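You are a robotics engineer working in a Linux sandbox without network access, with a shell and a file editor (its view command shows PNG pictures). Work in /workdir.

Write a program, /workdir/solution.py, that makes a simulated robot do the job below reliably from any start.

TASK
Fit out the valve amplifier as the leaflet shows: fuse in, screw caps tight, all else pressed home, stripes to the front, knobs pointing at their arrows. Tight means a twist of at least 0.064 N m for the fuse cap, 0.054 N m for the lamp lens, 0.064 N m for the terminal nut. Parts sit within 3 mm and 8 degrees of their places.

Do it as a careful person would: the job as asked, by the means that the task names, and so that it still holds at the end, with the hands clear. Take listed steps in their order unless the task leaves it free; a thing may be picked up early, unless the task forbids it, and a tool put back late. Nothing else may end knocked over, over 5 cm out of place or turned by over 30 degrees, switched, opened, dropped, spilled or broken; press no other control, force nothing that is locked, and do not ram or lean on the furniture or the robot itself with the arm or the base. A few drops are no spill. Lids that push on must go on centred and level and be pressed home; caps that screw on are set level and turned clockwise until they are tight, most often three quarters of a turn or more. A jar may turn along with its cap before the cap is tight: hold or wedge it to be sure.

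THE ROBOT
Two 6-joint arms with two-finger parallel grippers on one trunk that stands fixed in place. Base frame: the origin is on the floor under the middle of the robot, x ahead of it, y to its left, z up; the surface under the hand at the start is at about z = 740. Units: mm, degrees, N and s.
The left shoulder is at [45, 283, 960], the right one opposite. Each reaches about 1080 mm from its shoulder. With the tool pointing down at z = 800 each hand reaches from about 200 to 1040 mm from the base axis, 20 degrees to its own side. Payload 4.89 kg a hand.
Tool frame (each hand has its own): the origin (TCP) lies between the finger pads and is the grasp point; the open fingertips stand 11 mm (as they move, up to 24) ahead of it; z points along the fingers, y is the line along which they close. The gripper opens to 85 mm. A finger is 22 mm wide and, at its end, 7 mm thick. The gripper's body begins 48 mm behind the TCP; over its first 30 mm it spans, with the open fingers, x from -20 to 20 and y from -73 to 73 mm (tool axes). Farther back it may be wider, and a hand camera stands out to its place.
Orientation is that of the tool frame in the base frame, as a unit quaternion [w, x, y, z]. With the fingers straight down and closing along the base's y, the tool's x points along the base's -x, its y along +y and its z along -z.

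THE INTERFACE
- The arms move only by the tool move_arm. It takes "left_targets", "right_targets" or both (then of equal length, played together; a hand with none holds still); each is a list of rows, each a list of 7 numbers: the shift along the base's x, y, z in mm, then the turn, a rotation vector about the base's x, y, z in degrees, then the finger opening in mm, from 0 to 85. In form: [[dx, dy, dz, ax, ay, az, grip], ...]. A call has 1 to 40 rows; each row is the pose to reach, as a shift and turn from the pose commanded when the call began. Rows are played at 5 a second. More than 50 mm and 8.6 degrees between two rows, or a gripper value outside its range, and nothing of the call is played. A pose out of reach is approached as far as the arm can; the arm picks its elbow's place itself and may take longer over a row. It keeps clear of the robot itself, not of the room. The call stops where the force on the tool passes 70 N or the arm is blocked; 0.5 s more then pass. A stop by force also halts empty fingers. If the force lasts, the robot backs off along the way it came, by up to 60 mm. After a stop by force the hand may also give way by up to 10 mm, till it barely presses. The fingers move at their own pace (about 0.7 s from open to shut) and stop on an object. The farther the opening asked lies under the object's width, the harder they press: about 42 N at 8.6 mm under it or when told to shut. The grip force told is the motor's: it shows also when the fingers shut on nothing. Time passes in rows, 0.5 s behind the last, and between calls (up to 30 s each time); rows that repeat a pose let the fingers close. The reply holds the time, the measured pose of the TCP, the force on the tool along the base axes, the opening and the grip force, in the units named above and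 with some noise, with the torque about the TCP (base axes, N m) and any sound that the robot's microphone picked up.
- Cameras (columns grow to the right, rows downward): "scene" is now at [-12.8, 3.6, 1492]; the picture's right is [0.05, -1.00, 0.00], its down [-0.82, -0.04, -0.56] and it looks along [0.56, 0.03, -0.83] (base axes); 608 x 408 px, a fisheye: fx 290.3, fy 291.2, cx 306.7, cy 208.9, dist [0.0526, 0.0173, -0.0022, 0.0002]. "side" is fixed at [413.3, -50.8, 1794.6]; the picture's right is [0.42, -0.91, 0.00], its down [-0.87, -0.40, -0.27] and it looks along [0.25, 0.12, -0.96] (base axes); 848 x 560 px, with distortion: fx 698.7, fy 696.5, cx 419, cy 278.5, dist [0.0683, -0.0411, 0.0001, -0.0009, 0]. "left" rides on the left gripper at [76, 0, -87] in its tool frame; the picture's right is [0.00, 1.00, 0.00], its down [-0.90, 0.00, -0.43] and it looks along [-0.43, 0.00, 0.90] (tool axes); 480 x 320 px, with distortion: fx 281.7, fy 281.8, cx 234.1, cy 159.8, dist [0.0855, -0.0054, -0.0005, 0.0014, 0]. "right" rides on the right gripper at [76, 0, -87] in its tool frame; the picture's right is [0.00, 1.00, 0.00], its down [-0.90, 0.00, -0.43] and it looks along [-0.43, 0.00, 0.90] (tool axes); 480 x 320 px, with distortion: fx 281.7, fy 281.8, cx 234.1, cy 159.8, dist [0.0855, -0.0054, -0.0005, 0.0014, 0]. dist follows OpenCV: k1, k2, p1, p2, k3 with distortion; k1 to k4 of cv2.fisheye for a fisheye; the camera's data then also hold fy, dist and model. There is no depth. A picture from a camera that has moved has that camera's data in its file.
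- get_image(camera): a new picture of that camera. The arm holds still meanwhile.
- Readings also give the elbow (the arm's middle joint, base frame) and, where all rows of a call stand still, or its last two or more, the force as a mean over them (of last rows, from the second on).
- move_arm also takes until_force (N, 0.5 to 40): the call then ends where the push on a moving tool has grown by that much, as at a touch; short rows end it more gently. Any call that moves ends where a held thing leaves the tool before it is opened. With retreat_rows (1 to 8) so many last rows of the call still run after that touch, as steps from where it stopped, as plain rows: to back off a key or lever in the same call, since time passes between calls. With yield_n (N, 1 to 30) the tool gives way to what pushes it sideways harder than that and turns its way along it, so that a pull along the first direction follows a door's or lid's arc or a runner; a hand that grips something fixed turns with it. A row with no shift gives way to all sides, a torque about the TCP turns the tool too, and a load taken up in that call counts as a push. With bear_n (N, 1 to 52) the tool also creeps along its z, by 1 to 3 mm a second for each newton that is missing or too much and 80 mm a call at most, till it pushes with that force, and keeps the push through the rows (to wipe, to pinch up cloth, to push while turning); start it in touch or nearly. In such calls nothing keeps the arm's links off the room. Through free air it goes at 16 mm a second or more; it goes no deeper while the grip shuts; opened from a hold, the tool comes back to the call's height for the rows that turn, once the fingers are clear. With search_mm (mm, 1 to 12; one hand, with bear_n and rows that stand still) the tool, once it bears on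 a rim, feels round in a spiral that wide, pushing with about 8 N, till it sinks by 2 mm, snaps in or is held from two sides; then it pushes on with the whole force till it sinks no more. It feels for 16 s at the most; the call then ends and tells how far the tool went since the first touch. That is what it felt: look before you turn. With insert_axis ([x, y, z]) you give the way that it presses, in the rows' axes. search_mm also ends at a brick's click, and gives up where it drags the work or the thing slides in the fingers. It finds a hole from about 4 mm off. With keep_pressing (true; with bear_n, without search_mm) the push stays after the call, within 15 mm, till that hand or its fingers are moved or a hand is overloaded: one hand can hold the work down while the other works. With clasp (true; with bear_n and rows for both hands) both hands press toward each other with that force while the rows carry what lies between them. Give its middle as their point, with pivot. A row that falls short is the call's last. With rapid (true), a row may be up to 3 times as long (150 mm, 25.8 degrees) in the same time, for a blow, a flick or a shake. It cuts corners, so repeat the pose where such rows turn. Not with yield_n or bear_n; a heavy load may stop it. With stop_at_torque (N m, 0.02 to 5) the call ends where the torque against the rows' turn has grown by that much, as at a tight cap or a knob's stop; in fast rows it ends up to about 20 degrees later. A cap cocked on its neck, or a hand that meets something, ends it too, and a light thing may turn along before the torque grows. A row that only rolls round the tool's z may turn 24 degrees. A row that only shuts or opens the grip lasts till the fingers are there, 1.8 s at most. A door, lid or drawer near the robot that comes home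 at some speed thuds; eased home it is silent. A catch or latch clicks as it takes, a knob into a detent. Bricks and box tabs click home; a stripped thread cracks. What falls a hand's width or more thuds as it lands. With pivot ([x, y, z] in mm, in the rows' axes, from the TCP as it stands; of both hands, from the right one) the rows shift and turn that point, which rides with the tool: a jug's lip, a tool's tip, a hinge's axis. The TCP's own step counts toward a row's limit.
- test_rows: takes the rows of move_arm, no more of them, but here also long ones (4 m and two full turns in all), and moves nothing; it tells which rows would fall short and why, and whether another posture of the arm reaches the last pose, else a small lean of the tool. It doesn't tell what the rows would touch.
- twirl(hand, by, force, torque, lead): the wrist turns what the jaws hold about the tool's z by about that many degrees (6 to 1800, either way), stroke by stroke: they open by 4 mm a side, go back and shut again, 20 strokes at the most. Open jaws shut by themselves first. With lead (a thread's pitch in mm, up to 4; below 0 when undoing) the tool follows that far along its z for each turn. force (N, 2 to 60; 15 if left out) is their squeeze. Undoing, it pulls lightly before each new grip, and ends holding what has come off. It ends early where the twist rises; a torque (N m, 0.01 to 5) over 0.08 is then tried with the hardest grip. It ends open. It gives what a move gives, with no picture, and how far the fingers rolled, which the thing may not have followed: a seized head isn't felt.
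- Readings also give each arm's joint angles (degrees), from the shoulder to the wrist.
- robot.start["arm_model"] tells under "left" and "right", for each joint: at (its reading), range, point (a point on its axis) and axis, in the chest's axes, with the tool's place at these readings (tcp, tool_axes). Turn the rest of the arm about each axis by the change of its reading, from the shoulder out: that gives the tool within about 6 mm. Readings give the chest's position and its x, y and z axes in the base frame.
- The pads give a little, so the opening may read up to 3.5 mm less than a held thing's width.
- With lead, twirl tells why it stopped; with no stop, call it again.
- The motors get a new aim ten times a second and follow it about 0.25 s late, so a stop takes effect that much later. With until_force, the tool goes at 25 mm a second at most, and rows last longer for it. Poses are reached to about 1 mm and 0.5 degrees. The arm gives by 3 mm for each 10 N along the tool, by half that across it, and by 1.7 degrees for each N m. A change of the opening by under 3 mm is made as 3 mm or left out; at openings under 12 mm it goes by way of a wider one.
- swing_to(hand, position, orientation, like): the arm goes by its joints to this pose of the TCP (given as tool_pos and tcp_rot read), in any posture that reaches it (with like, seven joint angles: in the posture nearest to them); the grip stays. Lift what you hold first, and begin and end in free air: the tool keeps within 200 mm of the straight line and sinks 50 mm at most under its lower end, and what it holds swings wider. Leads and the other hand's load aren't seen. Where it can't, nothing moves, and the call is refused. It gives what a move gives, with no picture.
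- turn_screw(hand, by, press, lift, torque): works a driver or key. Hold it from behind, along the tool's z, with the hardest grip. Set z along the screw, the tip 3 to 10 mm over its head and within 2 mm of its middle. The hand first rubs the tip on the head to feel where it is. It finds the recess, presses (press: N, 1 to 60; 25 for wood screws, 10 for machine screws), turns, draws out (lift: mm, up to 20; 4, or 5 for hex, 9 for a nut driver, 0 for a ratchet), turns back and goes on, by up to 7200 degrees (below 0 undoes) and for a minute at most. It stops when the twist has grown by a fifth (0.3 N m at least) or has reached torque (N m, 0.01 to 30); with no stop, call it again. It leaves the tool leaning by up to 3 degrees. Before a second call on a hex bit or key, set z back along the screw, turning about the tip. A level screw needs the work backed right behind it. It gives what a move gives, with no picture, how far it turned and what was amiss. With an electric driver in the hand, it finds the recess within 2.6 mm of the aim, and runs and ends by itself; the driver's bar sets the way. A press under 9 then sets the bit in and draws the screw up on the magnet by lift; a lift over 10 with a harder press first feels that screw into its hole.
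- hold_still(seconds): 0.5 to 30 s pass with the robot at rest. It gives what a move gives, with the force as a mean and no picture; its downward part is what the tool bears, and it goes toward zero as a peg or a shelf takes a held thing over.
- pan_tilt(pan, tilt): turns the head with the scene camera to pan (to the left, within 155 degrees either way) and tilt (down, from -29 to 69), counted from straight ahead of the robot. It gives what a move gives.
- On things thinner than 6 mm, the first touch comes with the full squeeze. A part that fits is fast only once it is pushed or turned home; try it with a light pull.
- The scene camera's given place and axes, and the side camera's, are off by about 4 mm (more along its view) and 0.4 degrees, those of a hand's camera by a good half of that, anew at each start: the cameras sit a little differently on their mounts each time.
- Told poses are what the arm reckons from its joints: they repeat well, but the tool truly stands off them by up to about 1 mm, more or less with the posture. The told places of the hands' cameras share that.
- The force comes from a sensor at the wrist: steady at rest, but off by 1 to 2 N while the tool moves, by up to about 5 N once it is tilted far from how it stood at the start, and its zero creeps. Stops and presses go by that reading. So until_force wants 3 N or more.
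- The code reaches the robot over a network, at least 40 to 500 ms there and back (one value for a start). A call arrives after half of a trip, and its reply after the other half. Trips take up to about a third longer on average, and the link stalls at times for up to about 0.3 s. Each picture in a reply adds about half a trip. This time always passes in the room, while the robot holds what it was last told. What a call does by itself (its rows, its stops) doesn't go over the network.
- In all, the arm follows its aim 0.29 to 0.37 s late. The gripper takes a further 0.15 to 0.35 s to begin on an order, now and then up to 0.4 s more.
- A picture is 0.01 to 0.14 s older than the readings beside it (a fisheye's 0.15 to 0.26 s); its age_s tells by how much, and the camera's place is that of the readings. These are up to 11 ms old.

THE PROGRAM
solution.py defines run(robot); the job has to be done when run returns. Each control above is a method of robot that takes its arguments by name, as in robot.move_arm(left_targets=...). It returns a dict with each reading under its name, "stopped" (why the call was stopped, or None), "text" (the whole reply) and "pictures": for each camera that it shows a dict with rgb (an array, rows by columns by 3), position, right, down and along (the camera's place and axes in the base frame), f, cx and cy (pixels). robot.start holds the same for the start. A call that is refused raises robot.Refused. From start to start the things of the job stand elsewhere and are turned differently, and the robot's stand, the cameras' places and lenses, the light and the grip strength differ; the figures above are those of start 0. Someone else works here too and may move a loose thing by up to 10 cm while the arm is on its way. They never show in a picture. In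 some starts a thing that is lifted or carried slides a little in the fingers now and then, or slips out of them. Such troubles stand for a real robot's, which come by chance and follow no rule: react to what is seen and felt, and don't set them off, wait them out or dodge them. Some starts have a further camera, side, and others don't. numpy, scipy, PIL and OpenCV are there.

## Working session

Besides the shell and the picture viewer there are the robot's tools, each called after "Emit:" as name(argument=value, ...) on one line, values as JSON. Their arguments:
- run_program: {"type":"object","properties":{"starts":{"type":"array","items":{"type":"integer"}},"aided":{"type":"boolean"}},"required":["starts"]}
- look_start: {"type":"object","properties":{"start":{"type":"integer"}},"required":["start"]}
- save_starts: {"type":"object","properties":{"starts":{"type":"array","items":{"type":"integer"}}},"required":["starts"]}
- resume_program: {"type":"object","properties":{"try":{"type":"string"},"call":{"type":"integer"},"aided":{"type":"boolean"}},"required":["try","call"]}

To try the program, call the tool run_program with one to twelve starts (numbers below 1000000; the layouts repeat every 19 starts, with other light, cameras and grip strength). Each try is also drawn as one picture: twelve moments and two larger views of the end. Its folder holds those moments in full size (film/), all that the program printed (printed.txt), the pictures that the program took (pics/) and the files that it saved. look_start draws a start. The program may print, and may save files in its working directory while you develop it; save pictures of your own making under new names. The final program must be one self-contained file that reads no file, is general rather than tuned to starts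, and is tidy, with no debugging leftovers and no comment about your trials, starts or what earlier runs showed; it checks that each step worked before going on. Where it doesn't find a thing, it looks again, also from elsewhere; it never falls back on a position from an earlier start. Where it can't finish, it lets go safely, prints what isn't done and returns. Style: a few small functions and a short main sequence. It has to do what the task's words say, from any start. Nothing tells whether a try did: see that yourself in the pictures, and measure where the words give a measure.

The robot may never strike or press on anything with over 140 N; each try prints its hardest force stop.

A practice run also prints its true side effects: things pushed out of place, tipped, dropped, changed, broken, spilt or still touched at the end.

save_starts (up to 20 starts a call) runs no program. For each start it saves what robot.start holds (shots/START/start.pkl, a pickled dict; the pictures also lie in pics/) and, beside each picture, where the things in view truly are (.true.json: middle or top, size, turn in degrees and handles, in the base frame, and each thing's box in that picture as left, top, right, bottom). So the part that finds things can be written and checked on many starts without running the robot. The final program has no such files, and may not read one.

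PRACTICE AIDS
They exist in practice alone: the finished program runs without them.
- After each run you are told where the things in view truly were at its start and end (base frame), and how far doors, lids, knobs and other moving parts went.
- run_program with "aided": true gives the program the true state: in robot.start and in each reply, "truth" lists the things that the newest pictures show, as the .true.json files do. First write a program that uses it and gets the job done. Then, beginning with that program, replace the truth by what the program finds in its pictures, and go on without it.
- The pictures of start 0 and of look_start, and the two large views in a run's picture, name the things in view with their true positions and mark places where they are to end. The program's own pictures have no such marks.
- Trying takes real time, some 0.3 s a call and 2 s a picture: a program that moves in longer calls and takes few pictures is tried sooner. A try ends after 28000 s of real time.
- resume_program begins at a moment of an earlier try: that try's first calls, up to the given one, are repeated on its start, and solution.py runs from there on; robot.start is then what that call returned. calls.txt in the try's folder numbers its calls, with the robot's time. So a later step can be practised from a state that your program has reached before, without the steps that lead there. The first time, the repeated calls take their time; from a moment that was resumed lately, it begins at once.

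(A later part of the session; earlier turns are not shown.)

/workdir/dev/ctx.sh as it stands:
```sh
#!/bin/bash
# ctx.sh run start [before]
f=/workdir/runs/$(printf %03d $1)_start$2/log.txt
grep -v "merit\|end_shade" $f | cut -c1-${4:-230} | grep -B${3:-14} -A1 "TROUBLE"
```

Emit:
run_program(starts=[210,211,212,213,214,215,216,217,218,219,220,221], aided=true)

```text
start 210: the program ran to its end; ended at 2349 s after 972 calls; force stops 0; side effects: none; picture: runs/043_start210/film.png
truly, at the start (base frame, mm): amplifier chassis middle [640.0, 45.0, 793.0], turned -90.0 degrees; cartridge fuse middle [495.0, 334.0, 760.0], turned 90.0 degrees; output valve middle [705.0, 266.0, 807.0], turned 90.0 degrees; output valve middle [705.0, 334.0, 807.0], turned 90.0 degrees; rectifier valve middle [635.0, 266.0, 796.0], turned 90.0 degrees; driver valve middle [495.0, 266.0, 780.0], turned 90.0 degrees; driver valve middle [565.0, 266.0, 780.0], turned 90.0 degrees; filter capacitor middle [819.0, 307.0, 754.0], turned 13.0 degrees; filter capacitor middle [498.0, 192.0, 754.0], turned 126.0 degrees; screening can middle [431.0, -351.0, 755.0], turned 48.0 degrees; screening can middle [480.0, -144.0, 755.0], turned -162.0 degrees; pointer knob middle [720.0, -194.0, 748.0], turned 161.0 degrees; pointer knob middle [538.0, -236.0, 748.0], turned 64.0 degrees; pointer knob middle [473.0, -61.0, 748.0], turned -59.0 degrees; fuse cap middle [687.0, -150.0, 749.0], turned -180.0 degrees; lamp lens middle [457.0, 87.0, 749.0], turned -166.0 degrees
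truly, at the end (base frame, mm): amplifier chassis middle [640.0, 45.0, 793.0], turned -90.0 degrees; cartridge fuse middle [578.0, 173.0, 808.0], turned -180.0 degrees; output valve middle [637.0, -43.0, 837.0], turned 90.0 degrees; output valve middle [637.0, 133.0, 837.0], turned 90.0 degrees; rectifier valve middle [698.0, 45.0, 826.0], turned 90.0 degrees; driver valve middle [637.0, 74.0, 810.0], turned 0.0 degrees; driver valve middle [637.0, 16.0, 810.0], turned -180.0 degrees; filter capacitor middle [698.0, -3.0, 812.0], turned 90.0 degrees; filter capacitor middle [698.0, 93.0, 812.0], turned 90.0 degrees; screening can middle [637.0, 74.0, 819.0], turned 116.0 degrees; screening can middle [637.0, 16.0, 819.0], turned 81.0 degrees; pointer knob middle [578.0, 3.0, 801.0], turned -90.0 degrees; pointer knob middle [578.0, 45.0, 801.0], turned -91.0 degrees; pointer knob middle [578.0, 87.0, 801.0], turned -90.0 degrees; fuse cap middle [578.0, 173.0, 815.0], turned -115.0 degrees; lamp lens middle [578.0, 132.0, 803.0], turned -134.0 degrees
The amplifier is fitted out.

start 211: the program ran to its end; ended at 2532 s after 1022 calls; force stops 0; side effects: none; picture: runs/043_start211/film.png
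truly, at the start (base frame, mm): amplifier chassis middle [690.0, -105.0, 793.0], turned -90.0 degrees; cartridge fuse middle [545.0, 184.0, 760.0], turned 90.0 degrees; output valve middle [755.0, 116.0, 807.0], turned 90.0 degrees; output valve middle [755.0, 184.0, 807.0], turned 90.0 degrees; rectifier valve middle [685.0, 116.0, 796.0], turned 90.0 degrees; driver valve middle [545.0, 116.0, 780.0], turned 90.0 degrees; driver valve middle [615.0, 116.0, 780.0], turned 90.0 degrees; filter capacitor middle [924.0, 172.0, 754.0], turned 172.0 degrees; filter capacitor middle [517.0, 37.0, 754.0], turned -111.0 degrees; screening can middle [810.0, -188.0, 755.0], turned -127.0 degrees; screening can middle [529.0, -293.0, 755.0], turned -131.0 degrees; pointer knob middle [672.0, -302.0, 748.0], turned 53.0 degrees; pointer knob middle [685.0, -353.0, 748.0], turned -122.0 degrees; pointer knob middle [609.0, -314.0, 748.0], turned -92.0 degrees; fuse cap middle [640.0, -421.0, 753.0], turned -61.0 degrees; lamp lens middle [527.0, -61.0, 749.0], turned -36.0 degrees
truly, at the end (base frame, mm): amplifier chassis middle [690.0, -105.0, 793.0], turned -90.0 degrees; cartridge fuse middle [628.0, 24.0, 808.0], turned 75.0 degrees; output valve middle [687.0, -193.0, 837.0], turned 90.0 degrees; output valve middle [687.0, -17.0, 837.0], turned 90.0 degrees; rectifier valve middle [748.0, -104.0, 826.0], turned 90.0 degrees; driver valve middle [687.0, -76.0, 810.0], turned 90.0 degrees; driver valve middle [687.0, -134.0, 810.0], turned 0.0 degrees; filter capacitor middle [748.0, -153.0, 812.0], turned 90.0 degrees; filter capacitor middle [748.0, -57.0, 812.0], turned 90.0 degrees; screening can middle [687.0, -134.0, 819.0], turned -95.0 degrees; screening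 can middle [687.0, -76.0, 819.0], turned -91.0 degrees; pointer knob middle [628.0, -147.0, 801.0], turned -90.0 degrees; pointer knob middle [628.0, -105.0, 801.0], turned -89.0 degrees; pointer knob middle [628.0, -63.0, 801.0], turned -88.0 degrees; fuse cap middle [628.0, 23.0, 815.0], turned -147.0 degrees; lamp lens middle [628.0, -18.0, 803.0], turned 176.0 degrees
Looking again: the knob is not where it was seen.
The amplifier is fitted out.

start 212: the program ran to its end; ended at 2554 s after 1137 calls; force stops 0; side effects: none; picture: runs/043_start212/film.png
truly, at the start (base frame, mm): amplifier chassis middle [640.0, 95.0, 793.0], turned -90.0 degrees; cartridge fuse middle [462.0, 373.0, 760.0], turned 91.0 degrees; output valve middle [673.0, 308.0, 807.0], turned 91.0 degrees; output valve middle [672.0, 376.0, 807.0], turned 91.0 degrees; rectifier valve middle [603.0, 307.0, 796.0], turned 91.0 degrees; driver valve middle [463.0, 305.0, 780.0], turned 91.0 degrees; driver valve middle [533.0, 306.0, 780.0], turned 91.0 degrees; filter capacitor middle [494.0, 216.0, 754.0], turned -177.0 degrees; filter capacitor middle [827.0, 356.0, 754.0], turned -41.0 degrees; screening can middle [415.0, -157.0, 755.0], turned -67.0 degrees; screening can middle [518.0, -256.0, 755.0], turned 153.0 degrees; pointer knob middle [664.0, -114.0, 748.0], turned -102.0 degrees; pointer knob middle [766.0, -187.0, 748.0], turned -118.0 degrees; pointer knob middle [681.0, -159.0, 748.0], turned -71.0 degrees; fuse cap middle [608.0, -113.0, 749.0], turned -124.0 degrees; lamp lens middle [494.0, -67.0, 749.0], turned -86.0 degrees
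truly, at the end (base frame, mm): amplifier chassis middle [640.0, 95.0, 793.0], turned -90.0 degrees; cartridge fuse middle [578.0, 223.0, 808.0], turned 45.0 degrees; output valve middle [673.0, 308.0, 807.0], turned 91.0 degrees; output valve middle [672.0, 376.0, 807.0], turned 91.0 degrees; rectifier valve middle [603.0, 307.0, 796.0], turned 91.0 degrees; driver valve middle [463.0, 305.0, 780.0], turned 91.0 degrees; driver valve middle [533.0, 306.0, 780.0], turned 91.0 degrees; filter capacitor middle [698.0, 143.0, 812.0], turned 90.0 degrees; filter capacitor middle [830.0, 353.0, 753.0], turned -41.0 degrees; screening can middle [415.0, -157.0, 755.0], turned -67.0 degrees; screening can middle [518.0, -256.0, 755.0], turned 153.0 degrees; pointer knob middle [578.0, 137.0, 801.0], turned -90.0 degrees; pointer knob middle [578.0, 53.0, 801.0], turned -91.0 degrees; pointer knob middle [578.0, 95.0, 801.0], turned -90.0 degrees; fuse cap middle [578.0, 223.0, 815.0], turned 64.0 degrees; lamp lens middle [578.0, 182.0, 803.0], turned -100.0 degrees
Looking again: the red nut is not where it was seen.
Looking again: no free way for the left arm.
Looking again: no free way for the left arm.
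Looking again: no free way for the left arm.
Looking again: no free way for the left arm.
Looking again: no free way for the left arm.
Looking again: no free way for the left arm.
Looking again: no free way for the left arm.
dev stop

start 213: the program ran to its end; ended at 2397 s after 921 calls; force stops 0; side effects: none; picture: runs/043_start213/film.png
truly, at the start (base frame, mm): amplifier chassis middle [640.0, 95.0, 793.0], turned -90.0 degrees; cartridge fuse middle [496.0, 373.0, 760.0], turned 87.0 degrees; output valve middle [703.0, 295.0, 807.0], turned 87.0 degrees; output valve middle [706.0, 363.0, 807.0], turned 87.0 degrees; rectifier valve middle [633.0, 298.0, 796.0], turned 87.0 degrees; driver valve middle [493.0, 305.0, 780.0], turned 87.0 degrees; driver valve middle [563.0, 301.0, 780.0], turned 87.0 degrees; filter capacitor middle [413.0, 366.0, 754.0], turned 163.0 degrees; filter capacitor middle [473.0, 75.0, 754.0], turned -73.0 degrees; screening can middle [508.0, -114.0, 755.0], turned -87.0 degrees; screening can middle [443.0, -88.0, 755.0], turned -104.0 degrees; pointer knob middle [636.0, -97.0, 748.0], turned 56.0 degrees; pointer knob middle [696.0, -179.0, 748.0], turned -102.0 degrees; pointer knob middle [590.0, -136.0, 748.0], turned -106.0 degrees; fuse cap middle [499.0, -178.0, 753.0], turned -104.0 degrees; lamp lens middle [687.0, -137.0, 749.0], turned -94.0 degrees
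truly, at the end (base frame, mm): amplifier chassis middle [640.0, 95.0, 793.0], turned -90.0 degrees; cartridge fuse middle [578.0, 223.0, 808.0], turned 15.0 degrees; output valve middle [637.0, 183.0, 837.0], turned 90.0 degrees; output valve middle [637.0, 7.0, 837.0], turned 90.0 degrees; rectifier valve middle [698.0, 95.0, 826.0], turned 90.0 degrees; driver valve middle [637.0, 124.0, 810.0], turned 0.0 degrees; driver valve middle [637.0, 66.0, 810.0], turned 0.0 degrees; filter capacitor middle [698.0, 143.0, 812.0], turned 90.0 degrees; filter capacitor middle [698.0, 47.0, 812.0], turned 90.0 degrees; screening can middle [637.0, 66.0, 819.0], turned -152.0 degrees; screening can middle [637.0, 124.0, 819.0], turned 57.0 degrees; pointer knob middle [578.0, 95.0, 801.0], turned -89.0 degrees; pointer knob middle [578.0, 53.0, 801.0], turned -89.0 degrees; pointer knob middle [578.0, 137.0, 801.0], turned -89.0 degrees; fuse cap middle [578.0, 223.0, 815.0], turned -101.0 degrees; lamp lens middle [578.0, 182.0, 803.0], turned 14.0 degrees
The amplifier is fitted out.

start 214: the program ran to its end; ended at 2451 s after 930 calls; force stops 0; side effects: none; picture: runs/043_start214/film.png
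truly, at the start (base frame, mm): amplifier chassis middle [690.0, 95.0, 793.0], turned -90.0 degrees; cartridge fuse middle [584.0, 384.0, 760.0], turned 90.0 degrees; output valve middle [794.0, 316.0, 807.0], turned 90.0 degrees; output valve middle [794.0, 384.0, 807.0], turned 90.0 degrees; rectifier valve middle [724.0, 316.0, 796.0], turned 90.0 degrees; driver valve middle [584.0, 316.0, 780.0], turned 90.0 degrees; driver valve middle [654.0, 316.0, 780.0], turned 90.0 degrees; filter capacitor middle [478.0, 327.0, 754.0], turned 27.0 degrees; filter capacitor middle [479.0, 191.0, 754.0], turned 43.0 degrees; screening can middle [629.0, -265.0, 755.0], turned 71.0 degrees; screening can middle [761.0, -130.0, 755.0], turned 87.0 degrees; pointer knob middle [699.0, -85.0, 748.0], turned -92.0 degrees; pointer knob middle [706.0, -152.0, 748.0], turned -92.0 degrees; pointer knob middle [664.0, -156.0, 748.0], turned -91.0 degrees; fuse cap middle [557.0, -191.0, 753.0], turned -99.0 degrees; lamp lens middle [616.0, -124.0, 749.0], turned -53.0 degrees
truly, at the end (base frame, mm): amplifier chassis middle [690.0, 95.0, 793.0], turned -90.0 degrees; cartridge fuse middle [627.0, 223.0, 808.0], turned 120.0 degrees; output valve middle [687.0, 7.0, 837.0], turned 90.0 degrees; output valve middle [687.0, 183.0, 837.0], turned 90.0 degrees; rectifier valve middle [748.0, 95.0, 826.0], turned 90.0 degrees; driver valve middle [687.0, 124.0, 810.0], turned 0.0 degrees; driver valve middle [687.0, 66.0, 810.0], turned 0.0 degrees; filter capacitor middle [748.0, 143.0, 812.0], turned 90.0 degrees; filter capacitor middle [748.0, 47.0, 812.0], turned 90.0 degrees; screening can middle [687.0, 124.0, 819.0], turned -91.0 degrees; screening can middle [687.0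, 66.0, 819.0], turned 115.0 degrees; pointer knob middle [628.0, 95.0, 801.0], turned -91.0 degrees; pointer knob middle [628.0, 53.0, 801.0], turned -90.0 degrees; pointer knob middle [628.0, 137.0, 801.0], turned -89.0 degrees; fuse cap middle [628.0, 223.0, 815.0], turned -67.0 degrees; lamp lens middle [628.0, 182.0, 803.0], turned -22.0 degrees
The amplifier is fitted out.

start 215: the program ran to its end; ended at 2736 s after 1120 calls; force stops 0; side effects: none; picture: runs/043_start215/film.png
truly, at the start (base frame, mm): amplifier chassis middle [765.0, -103.0, 793.0], turned -172.0 degrees; cartridge fuse middle [631.0, 180.0, 760.0], turned 90.0 degrees; output valve middle [842.0, 114.0, 807.0], turned 90.0 degrees; output valve middle [841.0, 182.0, 807.0], turned 90.0 degrees; rectifier valve middle [772.0, 113.0, 796.0], turned 90.0 degrees; driver valve middle [632.0, 112.0, 780.0], turned 90.0 degrees; driver valve middle [702.0, 113.0, 780.0], turned 90.0 degrees; filter capacitor middle [974.0, 192.0, 754.0], turned 94.0 degrees; filter capacitor middle [562.0, -31.0, 754.0], turned 36.0 degrees; screening can middle [588.0, -263.0, 755.0], turned -39.0 degrees; screening can middle [854.0, -328.0, 755.0], turned 77.0 degrees; pointer knob middle [692.0, -247.0, 748.0], turned -61.0 degrees; pointer knob middle [927.0, -352.0, 748.0], turned -67.0 degrees; pointer knob middle [788.0, -354.0, 748.0], turned -60.0 degrees; fuse cap middle [747.0, -448.0, 749.0], turned 84.0 degrees; lamp lens middle [576.0, -348.0, 749.0], turned 44.0 degrees
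truly, at the end (base frame, mm): amplifier chassis middle [765.0, -103.0, 793.0], turned -172.0 degrees; cartridge fuse middle [883.0, -23.0, 808.0], turned 68.0 degrees; output valve middle [678.0, -112.0, 837.0], turned 8.0 degrees; output valve middle [852.0, -87.0, 837.0], turned 8.0 degrees; rectifier valve middle [774.0, -160.0, 826.0], turned 8.0 degrees; driver valve middle [794.0, -96.0, 810.0], turned -172.0 degrees; driver valve middle [736.0, -104.0, 810.0], turned 8.0 degrees; filter capacitor middle [726.0, -167.0, 812.0], turned 8.0 degrees; filter capacitor middle [821.0, -153.0, 812.0], turned 8.0 degrees; screening can middle [793.0, -96.0, 819.0], turned -23.0 degrees; screening can middle [736.0, -104.0, 819.0], turned 147.0 degrees; pointer knob middle [798.0, -35.0, 801.0], turned -173.0 degrees; pointer knob middle [715.0, -47.0, 801.0], turned -172.0 degrees; pointer knob middle [756.0, -41.0, 801.0], turned -172.0 degrees; fuse cap middle [883.0, -23.0, 815.0], turned -154.0 degrees; lamp lens middle [843.0, -29.0, 803.0], turned 86.0 degrees
Looking again: the red nut is not where it was seen.
Looking again: the fingers did not close on the screening can.
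The amplifier is fitted out.

start 216: the program ran to its end; ended at 2668 s after 1053 calls; force stops 0; side effects: none; picture: runs/043_start216/film.png
truly, at the start (base frame, mm): amplifier chassis middle [690.0, 95.0, 793.0], turned -90.0 degrees; cartridge fuse middle [565.0, 368.0, 760.0], turned 88.0 degrees; output valve middle [772.0, 291.0, 807.0], turned 88.0 degrees; output valve middle [775.0, 359.0, 807.0], turned 88.0 degrees; rectifier valve middle [702.0, 294.0, 796.0], turned 88.0 degrees; driver valve middle [563.0, 300.0, 780.0], turned 88.0 degrees; driver valve middle [632.0, 297.0, 780.0], turned 88.0 degrees; filter capacitor middle [478.0, 357.0, 754.0], turned 129.0 degrees; filter capacitor middle [485.0, 44.0, 754.0], turned -180.0 degrees; screening can middle [783.0, -158.0, 755.0], turned -13.0 degrees; screening can middle [545.0, -290.0, 755.0], turned 139.0 degrees; pointer knob middle [705.0, -124.0, 748.0], turned -110.0 degrees; pointer knob middle [560.0, -138.0, 748.0], turned 105.0 degrees; pointer knob middle [556.0, -11.0, 748.0], turned -102.0 degrees; fuse cap middle [545.0, -189.0, 753.0], turned -74.0 degrees; lamp lens middle [547.0, 32.0, 749.0], turned -38.0 degrees
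truly, at the end (base frame, mm): amplifier chassis middle [690.0, 95.0, 793.0], turned -90.0 degrees; cartridge fuse middle [628.0, 223.0, 808.0], turned 45.0 degrees; output valve middle [687.0, 183.0, 837.0], turned 90.0 degrees; output valve middle [687.0, 7.0, 837.0], turned 90.0 degrees; rectifier valve middle [748.0, 95.0, 826.0], turned 90.0 degrees; driver valve middle [687.0, 124.0, 810.0], turned 0.0 degrees; driver valve middle [687.0, 66.0, 810.0], turned 0.0 degrees; filter capacitor middle [748.0, 143.0, 812.0], turned 90.0 degrees; filter capacitor middle [748.0, 47.0, 812.0], turned 90.0 degrees; screening can middle [687.0, 66.0, 819.0], turned 58.0 degrees; screening can middle [687.0, 124.0, 819.0], turned -91.0 degrees; pointer knob middle [628.0, 53.0, 801.0], turned -90.0 degrees; pointer knob middle [628.0, 95.0, 801.0], turned -90.0 degrees; pointer knob middle [628.0, 137.0, 801.0], turned -91.0 degrees; fuse cap middle [628.0, 223.0, 815.0], turned 155.0 degrees; lamp lens middle [628.0, 182.0, 803.0], turned -128.0 degrees
Looking again: the black nut is not where it was seen.
Looking again: the capacitor left the fingers.
The amplifier is fitted out.

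start 217: the program ran to its end; ended at 2931 s after 1218 calls; force stops 0; side effects: ls white is still touched; picture: runs/043_start217/film.png
truly, at the start (base frame, mm): amplifier chassis middle [645.0, 0.0, 793.0], turned -159.0 degrees; cartridge fuse middle [545.0, 284.0, 760.0], turned 90.0 degrees; output valve middle [755.0, 216.0, 807.0], turned 90.0 degrees; output valve middle [755.0, 284.0, 807.0], turned 90.0 degrees; rectifier valve middle [685.0, 216.0, 796.0], turned 90.0 degrees; driver valve middle [545.0, 216.0, 780.0], turned 90.0 degrees; driver valve middle [615.0, 216.0, 780.0], turned 90.0 degrees; filter capacitor middle [549.0, 165.0, 754.0], turned -100.0 degrees; filter capacitor middle [624.0, 170.0, 753.0], turned -90.0 degrees; screening can middle [530.0, -252.0, 755.0], turned 18.0 degrees; screening can middle [788.0, -246.0, 755.0], turned -117.0 degrees; pointer knob middle [780.0, -172.0, 748.0], turned 147.0 degrees; pointer knob middle [733.0, -170.0, 748.0], turned -93.0 degrees; pointer knob middle [714.0, -255.0, 748.0], turned -97.0 degrees; fuse cap middle [591.0, -212.0, 753.0], turned -103.0 degrees; lamp lens middle [551.0, -193.0, 749.0], turned -21.0 degrees
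truly, at the end (base frame, mm): amplifier chassis middle [645.0, 0.0, 793.0], turned -159.0 degrees; cartridge fuse middle [742.0, 104.0, 808.0], turned -54.0 degrees; output valve middle [755.0, 216.0, 807.0], turned 90.0 degrees; output valve middle [755.0, 284.0, 807.0], turned 90.0 degrees; rectifier valve middle [685.0, 216.0, 796.0], turned 90.0 degrees; driver valve middle [545.0, 216.0, 780.0], turned 90.0 degrees; driver valve middle [618.0, 174.0, 762.0], turned -66.0 degrees; filter capacitor middle [711.0, -37.0, 812.0], turned 21.0 degrees; filter capacitor middle [566.0, 365.0, 753.0], turned 100.0 degrees; screening can middle [530.0, -252.0, 755.0], turned 18.0 degrees; screening can middle [788.0, -246.0, 755.0], turned -117.0 degrees; pointer knob middle [584.0, 43.0, 801.0], turned -159.0 degrees; pointer knob middle [623.0, 58.0, 801.0], turned -159.0 degrees; pointer knob middle [662.0, 73.0, 801.0], turned -158.0 degrees; fuse cap middle [743.0, 104.0, 815.0], turned 9.0 degrees; lamp lens middle [704.0, 89.0, 803.0], turned -89.0 degrees
Looking again: the red nut is not where it was seen.
Looking again: the left arm fell short.
Looking again: the fingers did not close on the capacitor.
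Looking again: the capacitor is not where it was seen.
Looking again: the fingers met something on their way to the capacitor.
Looking again: the fingers met something on their way to the capacitor.
Looking again: the fingers met something on their way to the capacitor.
Looking again: the fingers met something on their way to the capacitor.
dev stop

start 218: the program ran to its end; ended at 2322 s after 953 calls; force stops 0; side effects: none; picture: runs/043_start218/film.png
truly, at the start (base frame, mm): amplifier chassis middle [562.0, 34.0, 793.0], turned -157.0 degrees; cartridge fuse middle [485.0, 318.0, 760.0], turned 89.0 degrees; output valve middle [694.0, 247.0, 807.0], turned 89.0 degrees; output valve middle [695.0, 315.0, 807.0], turned 89.0 degrees; rectifier valve middle [624.0, 248.0, 796.0], turned 89.0 degrees; driver valve middle [484.0, 250.0, 780.0], turned 89.0 degrees; driver valve middle [554.0, 249.0, 780.0], turned 89.0 degrees; filter capacitor middle [437.0, 214.0, 753.0], turned -128.0 degrees; filter capacitor middle [767.0, 308.0, 754.0], turned 0.0 degrees; screening can middle [716.0, -233.0, 755.0], turned -175.0 degrees; screening can middle [524.0, -320.0, 755.0], turned 129.0 degrees; pointer knob middle [640.0, -178.0, 748.0], turned 21.0 degrees; pointer knob middle [633.0, -237.0, 748.0], turned -88.0 degrees; pointer knob middle [528.0, -194.0, 748.0], turned 130.0 degrees; fuse cap middle [535.0, -140.0, 753.0], turned -85.0 degrees; lamp lens middle [763.0, -57.0, 749.0], turned -158.0 degrees
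truly, at the end (base frame, mm): amplifier chassis middle [562.0, 34.0, 793.0], turned -157.0 degrees; cartridge fuse middle [656.0, 141.0, 808.0], turned -172.0 degrees; output valve middle [642.0, 71.0, 837.0], turned 23.0 degrees; output valve middle [480.0, 3.0, 837.0], turned 23.0 degrees; rectifier valve middle [585.0, -19.0, 826.0], turned 23.0 degrees; driver valve middle [588.0, 48.0, 810.0], turned -67.0 degrees; driver valve middle [534.0, 26.0, 810.0], turned 23.0 degrees; filter capacitor middle [629.0, -1.0, 812.0], turned 23.0 degrees; filter capacitor middle [540.0, -38.0, 812.0], turned 23.0 degrees; screening can middle [534.0, 26.0, 819.0], turned -175.0 degrees; screening can middle [588.0, 48.0, 819.0], turned -99.0 degrees; pointer knob middle [499.0, 75.0, 801.0], turned -157.0 degrees; pointer knob middle [538.0, 91.0, 801.0], turned -156.0 degrees; pointer knob middle [577.0, 108.0, 801.0], turned -157.0 degrees; fuse cap middle [656.0, 141.0, 815.0], turned -179.0 degrees; lamp lens middle [618.0, 125.0, 803.0], turned -88.0 degrees
The amplifier is fitted out.

start 219: the program ran to its end; ended at 2649 s after 950 calls; force stops 0; side effects: none; picture: runs/043_start219/film.png
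truly, at the start (base frame, mm): amplifier chassis middle [640.0, -55.0, 793.0], turned -90.0 degrees; cartridge fuse middle [495.0, 234.0, 760.0], turned 90.0 degrees; output valve middle [705.0, 166.0, 807.0], turned 90.0 degrees; output valve middle [705.0, 234.0, 807.0], turned 90.0 degrees; rectifier valve middle [635.0, 166.0, 796.0], turned 90.0 degrees; driver valve middle [495.0, 166.0, 780.0], turned 90.0 degrees; driver valve middle [565.0, 166.0, 780.0], turned 90.0 degrees; filter capacitor middle [459.0, -7.0, 754.0], turned -151.0 degrees; filter capacitor middle [490.0, 71.0, 754.0], turned -44.0 degrees; screening can middle [457.0, -132.0, 755.0], turned -174.0 degrees; screening can middle [495.0, -249.0, 755.0], turned -139.0 degrees; pointer knob middle [713.0, -278.0, 748.0], turned -84.0 degrees; pointer knob middle [667.0, -287.0, 748.0], turned -93.0 degrees; pointer knob middle [556.0, -255.0, 748.0], turned -88.0 degrees; fuse cap middle [498.0, -374.0, 749.0], turned 80.0 degrees; lamp lens middle [766.0, -165.0, 749.0], turned -67.0 degrees
truly, at the end (base frame, mm): amplifier chassis middle [640.0, -55.0, 793.0], turned -90.0 degrees; cartridge fuse middle [578.0, 73.0, 808.0], turned -165.0 degrees; output valve middle [637.0, 33.0, 837.0], turned 90.0 degrees; output valve middle [637.0, -143.0, 837.0], turned 90.0 degrees; rectifier valve middle [698.0, -55.0, 826.0], turned 90.0 degrees; driver valve middle [637.0, -26.0, 810.0], turned 0.0 degrees; driver valve middle [637.0, -84.0, 810.0], turned 90.0 degrees; filter capacitor middle [698.0, -7.0, 812.0], turned 90.0 degrees; filter capacitor middle [698.0, -103.0, 812.0], turned 90.0 degrees; screening can middle [637.0, -26.0, 819.0], turned 137.0 degrees; screening can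 middle [637.0, -84.0, 819.0], turned -137.0 degrees; pointer knob middle [578.0, -97.0, 801.0], turned -89.0 degrees; pointer knob middle [578.0, -55.0, 801.0], turned -90.0 degrees; pointer knob middle [578.0, -13.0, 801.0], turned -90.0 degrees; fuse cap middle [578.0, 73.0, 815.0], turned -134.0 degrees; lamp lens middle [578.0, 32.0, 803.0], turned -64.0 degrees
The amplifier is fitted out.

start 220: the program ran to its end; ended at 2493 s after 1053 calls; force stops 0; side effects: va filter1 on the floor; picture: runs/043_start220/film.png
truly, at the start (base frame, mm): amplifier chassis middle [708.0, -57.0, 793.0], turned -92.0 degrees; cartridge fuse middle [545.0, 234.0, 760.0], turned 90.0 degrees; output valve middle [755.0, 166.0, 807.0], turned 90.0 degrees; output valve middle [755.0, 234.0, 807.0], turned 90.0 degrees; rectifier valve middle [685.0, 166.0, 796.0], turned 90.0 degrees; driver valve middle [545.0, 166.0, 780.0], turned 90.0 degrees; driver valve middle [615.0, 166.0, 780.0], turned 90.0 degrees; filter capacitor middle [504.0, 27.0, 754.0], turned 126.0 degrees; filter capacitor middle [462.0, 164.0, 754.0], turned -169.0 degrees; screening can middle [544.0, -190.0, 755.0], turned 58.0 degrees; screening can middle [779.0, -301.0, 755.0], turned 140.0 degrees; pointer knob middle [707.0, -279.0, 748.0], turned -73.0 degrees; pointer knob middle [577.0, -322.0, 748.0], turned -129.0 degrees; pointer knob middle [690.0, -329.0, 748.0], turned -83.0 degrees; fuse cap middle [632.0, -314.0, 753.0], turned -104.0 degrees; lamp lens middle [506.0, -49.0, 749.0], turned -107.0 degrees
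truly, at the end (base frame, mm): amplifier chassis middle [708.0, -57.0, 793.0], turned -92.0 degrees; cartridge fuse middle [651.0, 73.0, 808.0], turned -2.0 degrees; output valve middle [755.0, 166.0, 807.0], turned 90.0 degrees; output valve middle [755.0, 234.0, 807.0], turned 90.0 degrees; rectifier valve middle [685.0, 166.0, 796.0], turned 90.0 degrees; driver valve middle [545.0, 166.0, 780.0], turned 90.0 degrees; driver valve middle [615.0, 166.0, 780.0], turned 90.0 degrees; filter capacitor middle [768.0, -11.0, 812.0], turned 88.0 degrees; filter capacitor middle [364.0, 345.0, 14.0], turned 27.0 degrees; screening can middle [544.0, -190.0, 755.0], turned 58.0 degrees; screening can middle [779.0, -301.0, 755.0], turned 140.0 degrees; pointer knob middle [644.0, -97.0, 801.0], turned -93.0 degrees; pointer knob middle [647.0, -13.0, 801.0], turned -91.0 degrees; pointer knob middle [646.0, -55.0, 801.0], turned -94.0 degrees; fuse cap middle [651.0, 73.0, 815.0], turned -49.0 degrees; lamp lens middle [649.0, 32.0, 803.0], turned -48.0 degrees
Looking again: the capacitor left the fingers.
Looking again: no capacitor is to be seen.
Looking again: no capacitor is to be seen.
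Looking again: no capacitor is to be seen.
Looking again: no capacitor is to be seen.
Looking again: no capacitor is to be seen.
Looking again: no capacitor is to be seen.
Looking again: no capacitor is to be seen.
dev stop

start 221: the program ran to its end; ended at 2223 s after 890 calls; force stops 0; side effects: none; picture: runs/043_start221/film.png
truly, at the start (base frame, mm): amplifier chassis middle [685.0, 72.0, 793.0], turned -91.0 degrees; cartridge fuse middle [545.0, 334.0, 760.0], turned 90.0 degrees; output valve middle [755.0, 266.0, 807.0], turned 90.0 degrees; output valve middle [755.0, 334.0, 807.0], turned 90.0 degrees; rectifier valve middle [685.0, 266.0, 796.0], turned 90.0 degrees; driver valve middle [545.0, 266.0, 780.0], turned 90.0 degrees; driver valve middle [615.0, 266.0, 780.0], turned 90.0 degrees; filter capacitor middle [521.0, 16.0, 754.0], turned 82.0 degrees; filter capacitor middle [456.0, 139.0, 753.0], turned 97.0 degrees; screening can middle [525.0, -92.0, 755.0], turned -99.0 degrees; screening can middle [764.0, -154.0, 755.0], turned -36.0 degrees; pointer knob middle [559.0, -179.0, 748.0], turned -82.0 degrees; pointer knob middle [695.0, -201.0, 748.0], turned -86.0 degrees; pointer knob middle [630.0, -189.0, 748.0], turned 25.0 degrees; fuse cap middle [690.0, -241.0, 753.0], turned -84.0 degrees; lamp lens middle [563.0, -292.0, 749.0], turned -81.0 degrees
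truly, at the end (base frame, mm): amplifier chassis middle [685.0, 72.0, 793.0], turned -91.0 degrees; output valve middle [680.0, -16.0, 837.0], turned 89.0 degrees; output valve middle [684.0, 160.0, 837.0], turned 89.0 degrees; rectifier valve middle [743.0, 71.0, 826.0], turned 89.0 degrees; driver valve middle [683.0, 101.0, 810.0], turned 179.0 degrees; driver valve middle [681.0, 43.0, 810.0], turned 89.0 degrees; filter capacitor middle [742.0, 23.0, 812.0], turned 89.0 degrees; filter capacitor middle [744.0, 119.0, 812.0], turned 89.0 degrees; screening can middle [682.0, 101.0, 819.0], turned 148.0 degrees; screening can middle [681.0, 43.0, 819.0], turned -91.0 degrees; pointer knob middle [624.0, 115.0, 801.0], turned -89.0 degrees; pointer knob middle [622.0, 31.0, 801.0], turned -90.0 degrees; pointer knob middle [623.0, 73.0, 801.0], turned -90.0 degrees; fuse cap middle [625.0, 201.0, 815.0], turned -21.0 degrees; lamp lens middle [625.0, 160.0, 803.0], turned -64.0 degrees; terminal nut middle [621.0, -14.0, 803.0], turned -159.0 degrees
The amplifier is fitted out.
```

```bash
cd /workdir; grep -v "merit" runs/043_start212/log.txt | cut -c1-210 | awk '/=== 9 /{p=1} p' | grep -v "survey ->" | head -60
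```

```text
 725   1846  fill =========== 9 capacitor real 1400 cpu 102
 725   1846   find_bottom 
 734   1861    refit -> capacitor [827.4 355.3 753.4] L48 q0.41 | err [ 0.4 -0.7 -0.6] yaw -41 tilt 90 n178
 734   1861    refit -> capacitor [827.4 355.3 753.4] L48 q0.40 | err [ 0.4 -0.7 -0.6] yaw -41 tilt 90 n178
 734   1861    refit -> capacitor [827.4 355.3 753.4] L48 q0.41 | err [ 0.4 -0.7 -0.6] yaw -41 tilt 90 n178
 734   1861    pattern -> 0.153
 734   1861    pattern -> -0.06
 734   1861   find_bottom -> capacitor [827.4 355.3 753.4] L48 q0.49 | err [ 0.4 -0.7 -0.6] yaw -41 tilt 90
 734   1861   take_hold left [831.4 359.8 768.6 228.5  25. ] w27 o41 c16.2 to [532.  373.6 760. ]
 738   1869    refit -> capacitor [827.3 355.  753.4] L49 q0.60 | err [ 0.3 -1.  -0.6] yaw -41 tilt 90 n88
 738   1869    refit -> capacitor [827.3 355.  753.4] L49 q0.60 | err [ 0.3 -1.  -0.6] yaw -41 tilt 90 n88
 738   1869    refit -> capacitor [827.2 354.9 753.4] L49 q0.59 | err [ 0.2 -1.1 -0.6] yaw -41 tilt 90 n88
 741   1875   set_down [538.9 387.3 788.1  63.5 -65. ]
 741   1875  TROUBLE no free way for the left arm ['run', 'fill_all', 'fill_all', 'fill', 'advance', 'set_down', 'travel']
 741   1875  last reply: t: 1875.0 left_tool_pos: [832.0, 359.9, 782.7] left_tcp_rot: [0.091, 0.89, 0.401, -0.197] left_contact_force: [2.2, 1.3, -0.1] left_moment: [-0.16, 0.27, -0.03] left_finger_gap: 26.9 le
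 741   1875  let_go 
 742   1878   set_down [ 831.7  359.9  768.7 -131.5   25. ]
 745   1883    sink -> 5.8 F4 [ 831.9  359.7  768.5 -131.4   25. ] [2.0, 0.9, 1.9]
 747   1888  survey 
 801   1965  fill =========== 9 capacitor real 1488 cpu 115
 801   1965   find_bottom 
 811   1994    refit -> capacitor [830.2 352.  753.4] L49 q0.35 | err [ 0.2 -1.   0.4] yaw -41 tilt 90 n178
 811   1994    refit -> capacitor [830.3 352.  753.4] L49 q0.34 | err [ 0.3 -1.   0.4] yaw -41 tilt 90 n178
 811   1994    refit -> capacitor [830.2 352.  753.4] L49 q0.34 | err [ 0.2 -1.   0.4] yaw -41 tilt 90 n178
 811   1994    pattern -> 0.218
 811   1994    pattern -> -0.06
 811   1994   find_bottom -> capacitor [830.2 352.  753.4] L49 q0.47 | err [ 0.2 -1.   0.4] yaw -41 tilt 90
 811   1994   take_hold left [838.5 361.5 768.6 228.9  25. ] w27 o41 c24.9 to [532.  373.5 760. ]
 812   2000  TROUBLE no free way for the left arm ['run', 'fill_all', 'fill_all', 'fill', 'advance', 'take_hold', 'travel']
 812   2000  last reply: t: 1999.7 left_tool_pos: [833.0, 354.4, 819.8] left_tcp_rot: [0.077, 0.788, 0.603, -0.101] left_contact_force: [1.3, 1.0, 0.4] left_moment: [-0.14, 0.17, -0.01] left_finger_gap: 40.8 le
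 812   2000  let_go 
 813   2003  survey 
 865   2076  fill =========== 9 capacitor real 1563 cpu 128
 865   2076   find_bottom 
 875   2106    refit -> capacitor [830.2 351.7 753.4] L49 q0.38 | err [ 0.2 -1.3  0.4] yaw -41 tilt 90 n178
 875   2106    refit -> capacitor [830.2 351.7 753.4] L49 q0.38 | err [ 0.2 -1.3  0.4] yaw -41 tilt 90 n178
 875   2106    refit -> capacitor [830.2 351.7 753.4] L49 q0.38 | err [ 0.2 -1.3  0.4] yaw -41 tilt 90 n178
 875   2106    pattern -> 0.210
 875   2106    pattern -> -0.07
 875   2106   find_bottom -> capacitor [830.2 351.7 753.4] L49 q0.47 | err [ 0.2 -1.3  0.4] yaw -41 tilt 90
 875   2106   take_hold left [838.5 361.2 768.6 228.7  25. ] w27 o41 c30.9 to [532.2 373.7 760. ]
 876   2111  TROUBLE no free way for the left arm ['run', 'fill_all', 'fill_all', 'fill', 'advance', 'take_hold', 'travel']
 876   2111  last reply: t: 2111.4 left_tool_pos: [833.7, 354.9, 818.6] left_tcp_rot: [0.08, 0.787, 0.604, -0.102] left_contact_force: [1.2, 0.8, 1.2] left_moment: [-0.07, 0.16, 0.01] left_finger_gap: 40.3 left
 876   2111  let_go 
 877   2115  survey 
 931   2188  fill =========== 9 capacitor real 1642 cpu 140
 931   2188   find_bottom 
 940   2216    refit -> capacitor [830.6 352.  753.4] L49 q0.33 | err [ 0.6 -1.   0.4] yaw -41 tilt 90 n178
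 940   2216    refit -> capacitor [830.9 352.2 753.4] L49 q0.35 | err [ 0.9 -0.8  0.4] yaw -41 tilt 90 n178
 940   2216    refit -> capacitor [830.8 352.2 753.4] L49 q0.35 | err [ 0.8 -0.8  0.4] yaw -41 tilt 90 n178
 940   2216    pattern -> 0.199
 940   2216    pattern -> -0.07
 940   2216   find_bottom -> capacitor [830.6 352.  753.4] L49 q0.47 | err [ 0.6 -1.   0.4] yaw -41 tilt 90
 940   2216   take_hold left [838.9 361.5 768.6 228.7  25. ] w27 o41 c36.9 to [532.1 373.6 760. ]
 941   2222  TROUBLE no free way for the left arm ['run', 'fill_all', 'fill_all', 'fill', 'advance', 'take_hold', 'travel']
 941   2222  last reply: t: 2221.7 left_tool_pos: [833.4, 354.7, 818.5] left_tcp_rot: [0.081, 0.787, 0.603, -0.103] left_contact_force: [1.8, 0.4, 0.6] left_moment: [-0.04, 0.24, -0.04] left_finger_gap: 41.3 le
 941   2222  let_go 
 942   2225  survey 
 996   2299  fill =========== 9 capacitor real 1730 cpu 153
 996   2299   find_bottom 
```

```bash
cd /workdir; grep -v "merit" runs/043_start217/log.txt | cut -c1-210 | awk '/=== 8 /{p=1} p' | head -90
```

```text
 626   1727  fill =========== 8 capacitor real 1284 cpu 77
 626   1727   find_bottom 
 636   1751    refit -> capacitor [559.8 163.5 753.4] L169 q0.50 | err [10.8 -1.5 -0.6] yaw -100 tilt 90 n161
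 636   1751    refit -> capacitor [559.8 163.5 753.4] L169 q0.50 | err [10.8 -1.5 -0.6] yaw -100 tilt 90 n160
 636   1751    refit -> capacitor [559.8 163.5 753.4] L169 q0.50 | err [10.8 -1.5 -0.6] yaw -100 tilt 90 n160
 636   1751    pattern -> 0
 636   1751    pattern -> 0.125
 636   1751   find_bottom -> capacitor [548.9 165.6 753.4] L-11 q0.54 | err [-0.1  0.6 -0.6] yaw -100 tilt 90
 636   1751   roll_out capacitor [548.9 165.6 753.4] L-11 q0.54 | err [-0.1  0.6 -0.6] yaw -100 tilt 90
 639   1764    sink -> -0.0 F3 [555.6 171.7 790.7  75.1  -0.1] [0.2, 1.4, 0.8]
 641   1770   find_bottom 
 651   1790    refit -> capacitor [547.6 155.7 753.4] L-11 q0.56 | err [ 0.6 -0.3 -0.6] yaw -101 tilt 90 n171
 651   1790    refit -> capacitor [547.6 155.7 753.4] L-11 q0.56 | err [ 0.6 -0.3 -0.6] yaw -101 tilt 90 n171
 651   1790    refit -> capacitor [547.6 155.7 753.4] L-11 q0.56 | err [ 0.6 -0.3 -0.6] yaw -101 tilt 90 n171
 651   1790    pattern -> 0.134
 651   1790    pattern -> -0.23
 651   1790   find_bottom -> capacitor [547.6 155.7 753.4] L-11 q0.54 | err [ 0.6 -0.3 -0.6] yaw -101 tilt 90
 651   1790   take_hold right [563.6 152.7 769.5 -10.6 -15. ] w27 o34 c19.4 to [ 667.7 -200.3  753.4]
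 655   1813    refit -> capacitor [547.5 155.7 753.4] L-11 q0.51 | err [ 0.5 -0.3 -0.6] yaw -101 tilt 90 n89
 655   1813    refit -> capacitor [547.5 155.7 753.4] L-11 q0.51 | err [ 0.5 -0.3 -0.6] yaw -101 tilt 90 n89
 655   1813    refit -> capacitor [547.5 155.7 753.4] L-11 q0.51 | err [ 0.5 -0.3 -0.6] yaw -101 tilt 90 n89
 658   1820   set_down [ 698.9 -178.9  769.6   34.4  -15. ]
 662   1829    sink -> 6.5 F4 [ 698.5 -178.9  770.1   34.6  -14.6] [-0.2, 2.2, 0.6]
 664   1834   find_bottom 
 672   1850    refit -> capacitor [ 686.3 -190.5  753.4] L35 q0.59 | err [-0.7 -0.5 -0.6] yaw -55 tilt 90 n178
 672   1850    refit -> capacitor [ 686.5 -190.4  753.4] L35 q0.58 | err [-0.5 -0.4 -0.6] yaw -55 tilt 90 n178
 672   1850    refit -> capacitor [ 686.3 -190.6  753.4] L35 q0.59 | err [-0.7 -0.6 -0.6] yaw -55 tilt 90 n178
 672   1850    pattern -> 0.220
 672   1850    pattern -> -0.20
 672   1850   find_bottom -> capacitor [ 686.3 -190.5  753.4] L35 q0.54 | err [-0.7 -0.5 -0.6] yaw -55 tilt 90
 672   1850   take_hold right [ 702.  -179.6  767.    34.9  -45. ] w27 o41 c11.6 to [615.4 284.4 760. ]
 677   1866    refit -> capacitor [ 686.  -190.3  753.4] L35 q0.60 | err [-1.  -0.3 -0.6] yaw -55 tilt 90 n89
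 677   1866    refit -> capacitor [ 686.  -190.3  753.4] L35 q0.60 | err [-1.  -0.3 -0.6] yaw -55 tilt 90 n89
 677   1866    refit -> capacitor [ 686.  -190.3  753.4] L35 q0.60 | err [-1.  -0.3 -0.6] yaw -55 tilt 90 n89
 680   1874   set_down [601.8 286.9 800.  -10.1  45. ]
 687   1888    sink -> -0.4 F5 [602.7 286.9 799.6 -10.2  45.4] [1.7, 1.0, 3.7]
 689   1892   find_mark 
 695   1901    refit -> capacitor [616.5 284.6 781.5] S-10 q0.69 | err [ 0.5 -0.4  0.5] dyaw 25 tilt 0 n89
 695   1901    mark_in -> 0.00 -113.0
 697   1906    refit -> capacitor [616.  284.5 781.5] S-10 q0.60 | err [-0.  -0.5  0.5] dyaw 25 tilt 0 n86
 697   1906    mark_in -> 0.61 -25.5
 697   1906   take_hold left [616.  284.5 808.7  99.4   0. ] w27 o41 c8.6 to [710.6 -37.  790. ]
 704   1926    refit -> capacitor [616.5 284.2 781.5] S-36 q0.54 | err [ 0.5 -0.8  0.5] dyaw -1 tilt 0 n78
 704   1926    mark_in -> 0.47 -2.3
 707   1933   install 
 713   1944    mark_in -> 0.22 -3.0
 713   1944    refit_chassis -> [ 0.6  0.7 -1. ] -0.1 q0.82 n148 err [0.7 0.9] HELD capacitor [710.3 -36.7 842.8] S111 q0.54 | err [ 1.3  1.3 -0.2] dyaw -0 tilt 0 gap 26.5
 715   1950    sink -> 6.9 F9 [ 711.5  -35.8  845.6 -113.9    0.1] [-0.1, -0.6, -2.1]
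 716   1954    sink -> 4.8 F18 [ 711.2  -36.3  843.5 -114.    -0.2] [-0.7, 0.2, -1.0]
 718   1957   press 
 721   1965    heard snap
 721   1965    sink -> -0.4 F25 [ 710.6  -36.5  867.5 -120.    -0.3] [-0.8, 0.0, 1.2]
 722   1966   is_home -> True capacitor [711.1 -36.3 810.5] S111 q0.54 | err [  2.1   1.7 -32.5] dyaw -0 tilt 0
 722   1966  fill =========== 9 capacitor real 1476 cpu 109
 722   1966   find_bottom 
 733   1988    refit -> capacitor [614.6 170.7 753.4] L0 q0.49 | err [-9.4  0.7  0.4] yaw -90 tilt 90 n179
 733   1988    refit -> capacitor [614.5 170.7 753.4] L0 q0.49 | err [-9.5  0.7  0.4] yaw -90 tilt 90 n179
 733   1988    refit -> capacitor [614.6 170.7 753.4] L0 q0.49 | err [-9.4  0.7  0.4] yaw -90 tilt 90 n179
 733   1988    pattern -> -0.16
 733   1988    pattern -> 0.232
 733   1988   find_bottom -> capacitor [625.6 170.7 753.4] L-180 q0.50 | err [1.6 0.7 0.4] yaw -90 tilt 90
 733   1988   take_hold left [625.6 170.7 764.  -89.9   0. ] w65 o79 c12.2 to [ 646.5 -176.6  753.4]
 738   2009    refit -> capacitor [625.2 171.5 753.4] L180 q0.52 | err [1.2 1.5 0.4] yaw -90 tilt 90 n41
 738   2009    refit -> capacitor [625.2 171.5 753.4] L180 q0.52 | err [1.2 1.5 0.4] yaw -90 tilt 90 n41
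 738   2009    refit -> capacitor [625.2 171.5 753.4] L180 q0.52 | err [1.2 1.5 0.4] yaw -90 tilt 90 n41
 742   2018   set_down [ 657.5 -195.1  764.2   30.1   -0. ]
 746   2028    sink -> 3.8 F4 [ 658.7 -196.3  762.    29.9   -0.1] [-0.6, -0.2, 0.5]
 748   2033   find_bottom 
 758   2056    refit -> capacitor [ 656.5 -197.   753.4] L-60 q0.53 | err [ 0.5  1.  -0.6] yaw 30 tilt 90 n177
 758   2056    refit -> capacitor [ 656.5 -197.1  753.4] L-60 q0.52 | err [ 0.5  0.9 -0.6] yaw 30 tilt 90 n177
 758   2056    refit -> capacitor [ 656.4 -197.   753.4] L-60 q0.52 | err [ 0.4  1.  -0.6] yaw 30 tilt 90 n177
 758   2056    pattern -> 0.200
 758   2056    pattern -> -0.17
 758   2056   find_bottom -> capacitor [ 656.5 -197.   753.4] L-60 q0.50 | err [ 0.5  1.  -0.6] yaw 30 tilt 90
 758   2056   take_hold right [ 667.5 -216.3  765.1  -60.3  -55. ] w27 o41 c11.4 to [615.4 284.4 760. ]
 762   2071    refit -> capacitor [ 656.3 -197.6  753.4] L-60 q0.67 | err [ 0.3  0.4 -0.6] yaw 30 tilt 90 n89
 762   2071    refit -> capacitor [ 656.3 -197.6  753.4] L-60 q0.68 | err [ 0.3  0.4 -0.6] yaw 30 tilt 90 n89
 762   2071    refit -> capacitor [ 656.3 -197.6  753.4] L-60 q0.67 | err [ 0.3  0.4 -0.6] yaw 30 tilt 90 n89
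 765   2080   set_down [604.5 284.5 803.5  -0.3  35. ]
 770   2092    sink -> 0.3 F5 [605.5 284.7 803.8  -0.3  34.7] [0.9, 1.5, 2.2]
 772   2095   find_mark 
 778   2104    refit -> capacitor [616.6 285.4 781.5] S-0 q0.70 | err [0.6 0.4 0.5] dyaw 103 tilt 0 n89
 778   2104    mark_in -> 0.75 -103.0
 778   2104   take_hold left [616.6 285.4 808.7  31.7   0. ] w27 o41 c8.3 to [620.8 -71.1 790. ]
 786   2125    refit -> capacitor [616.3 285.6 781.5] S-103 q0.52 | err [0.3 0.6 0.5] dyaw -0 tilt 0 n78
 786   2125    mark_in -> 0.67 0.5
 790   2134   install 
 794   2142  TROUBLE the left arm fell short ['run', 'fill_all', 'fill_all', 'fill', 'advance', 'install', 'travel', 'glide']
 794   2142  last reply: t: 2142.1 left_tool_pos: [621.1, -71.2, 874.5] left_tcp_rot: [0.0, 0.839, 0.544, -0.003] left_contact_force: [-5.0, 0.5, 13.7] left_moment: [0.14, 0.19, 0.02] left_finger_gap: 26.5 left
 794   2142  let_go 
```

```bash
cd /workdir; dev/ctx.sh 43 220 8 200 | head -14; dev/ctx.sh 43 216 8 200 | tail -12;  dev/ctx.sh 43 215 8 200 | tail -12
```

```text
 613   1699    pattern -> 0.266
 613   1699   find_bottom -> capacitor [462.2 165.3 753.4] L-79 q0.51 | err [ 0.2  1.3 -0.6] yaw -169 tilt 90
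 613   1699   take_hold right [466.4 143.5 765.1 -79.2 -55. ] w27 o41 c11.8 to [615.1 234.  760. ]
 618   1715    refit -> capacitor [462.3 165.7 753.4] L-79 q0.61 | err [ 0.3  1.7 -0.6] yaw -169 tilt 90 n89
 618   1715    refit -> capacitor [462.3 165.7 753.4] L-79 q0.61 | err [ 0.3  1.7 -0.6] yaw -169 tilt 90 n89
 618   1715    refit -> capacitor [462.6 164.1 753.4] L-79 q0.44 | err [ 0.6  0.1 -0.6] yaw -169 tilt 90 n90
 621   1724   set_down [605.5 240.6 804.2 -34.2  35. ]
 622   1726    STOP stopped in row 3 (right hand): the held thing left the tool; the commanded pose is now the measured one
 622   1726  TROUBLE the capacitor left the fingers ['run', 'fill_all', 'fill_all', 'fill', 'advance', 'set_down', 'travel', 'glide', 'play', 'play', 'follow']
 622   1726  last reply: t: 1725.5 left_tool_pos: [279.9, 640.1, 1080.6] left_tcp_rot: [0.001, -0.175, 0.985, -0.001] left_contact_force: [0.4, -0.3, -0.2] left_moment: [0.06, 0.03, -0.02] left_finger
--
 721   1921    sink -> 17.0 F9 [768.2 -11.1 855.1  42.8  -0.1] [0.3, -0.8, 0.4]
 724   1925    is_caught -> True 8.2 [ 4.5 -4.6 -1.8] [-2.   0.6 -2.4]
 725   1930    heard snap
 344    762  last reply: taken
--
 645   1823    pattern -> -0.20
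 645   1823   find_bottom -> capacitor [478.1 356.9 753.4] L47 q0.42 | err [ 0.1 -0.1 -0.6] yaw 129 tilt 90
 645   1823   take_hold left [493.3 373.2 765.1  47.  -55. ] w27 o41 c11.4 to [635.2 364.7 760. ]
 649   1837    refit -> capacitor [477.9 356.9 753.4] L47 q0.40 | err [-0.1 -0.1 -0.6] yaw 129 tilt 90 n89
 649   1837    refit -> capacitor [477.8 356.9 753.4] L47 q0.40 | err [-0.2 -0.1 -0.6] yaw 129 tilt 90 n89
 649   1837    refit -> capacitor [477.9 356.9 753.4] L47 q0.40 | err [-0.1 -0.1 -0.6] yaw 129 tilt 90 n89
 652   1845   set_down [626.6 372.8 804.  -43.   35. ]
 653   1846    STOP stopped in row 2 (left hand): the held thing left the tool; the commanded pose is now the measured one
 653   1846  TROUBLE the capacitor left the fingers ['run', 'fill_all', 'fill_all', 'fill', 'advance', 'set_down', 'travel', 'glide', 'play', 'play', 'follow']
 653   1846  last reply: t: 1846.5 left_tool_pos: [493.1, 373.1, 839.5] left_tcp_rot: [-0.423, -0.355, 0.814, -0.181] left_contact_force: [0.2, 0.0, 0.8] left_moment: [0.03, -0.01, -0.02] left_finger_
 423   1112  last reply: taken
--
 909   2306    refit -> screening can [ 718.6 -314.5  769. ] S61 q0.27 | err [-6.4 -5.5 14. ] dyaw -179 tilt 90 n36
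 909   2306   take_hold right [ 718.6 -314.5  793.4   61.2    0. ] w30 o44 c6.1 to [ 735.8 -103.4  790. ]
 915   2319    refit -> screening can [ 722.3 -314.6  769. ] S61 q0.28 | err [-2.7 -5.6 14. ] dyaw -179 tilt 90 n64
 915   2319   take_hold right [ 722.3 -314.6  793.4  331.2    0. ] w30 o44 c6.1 to [ 735.8 -103.4  790. ]
 917   2325    refit -> screening can [ 725.6 -317.1  769. ] S61 q0.19 | err [ 0.6 -8.1 14. ] dyaw -179 tilt 90 n64
 923   2335    refit -> screening can [ 719.2 -313.3  769. ] S61 q0.28 | err [-5.8 -4.3 14. ] dyaw -179 tilt 90 n42
 923   2335   take_hold right [ 719.2 -313.3  793.4   61.2    0. ] w30 o44 c6.1 to [ 735.8 -103.4  790. ]
 929   2349    refit -> screening can [ 721.7 -314.3  769. ] S61 q0.32 | err [-3.3 -5.3 14. ] dyaw -179 tilt 90 n62
 933   2356  TROUBLE the fingers did not close on the screening can ['run', 'fill_all', 'fill_all', 'fill', 'advance', 'take_hold']
 933   2356  last reply: t: 2356.2 left_tool_pos: [279.6, 640.6, 1080.2] left_tcp_rot: [0.0, -0.174, 0.985, -0.002] left_contact_force: [1.5, 0.1, -0.1] left_moment: [-0.09, 0.2, -0.02] left_finger_ga
```

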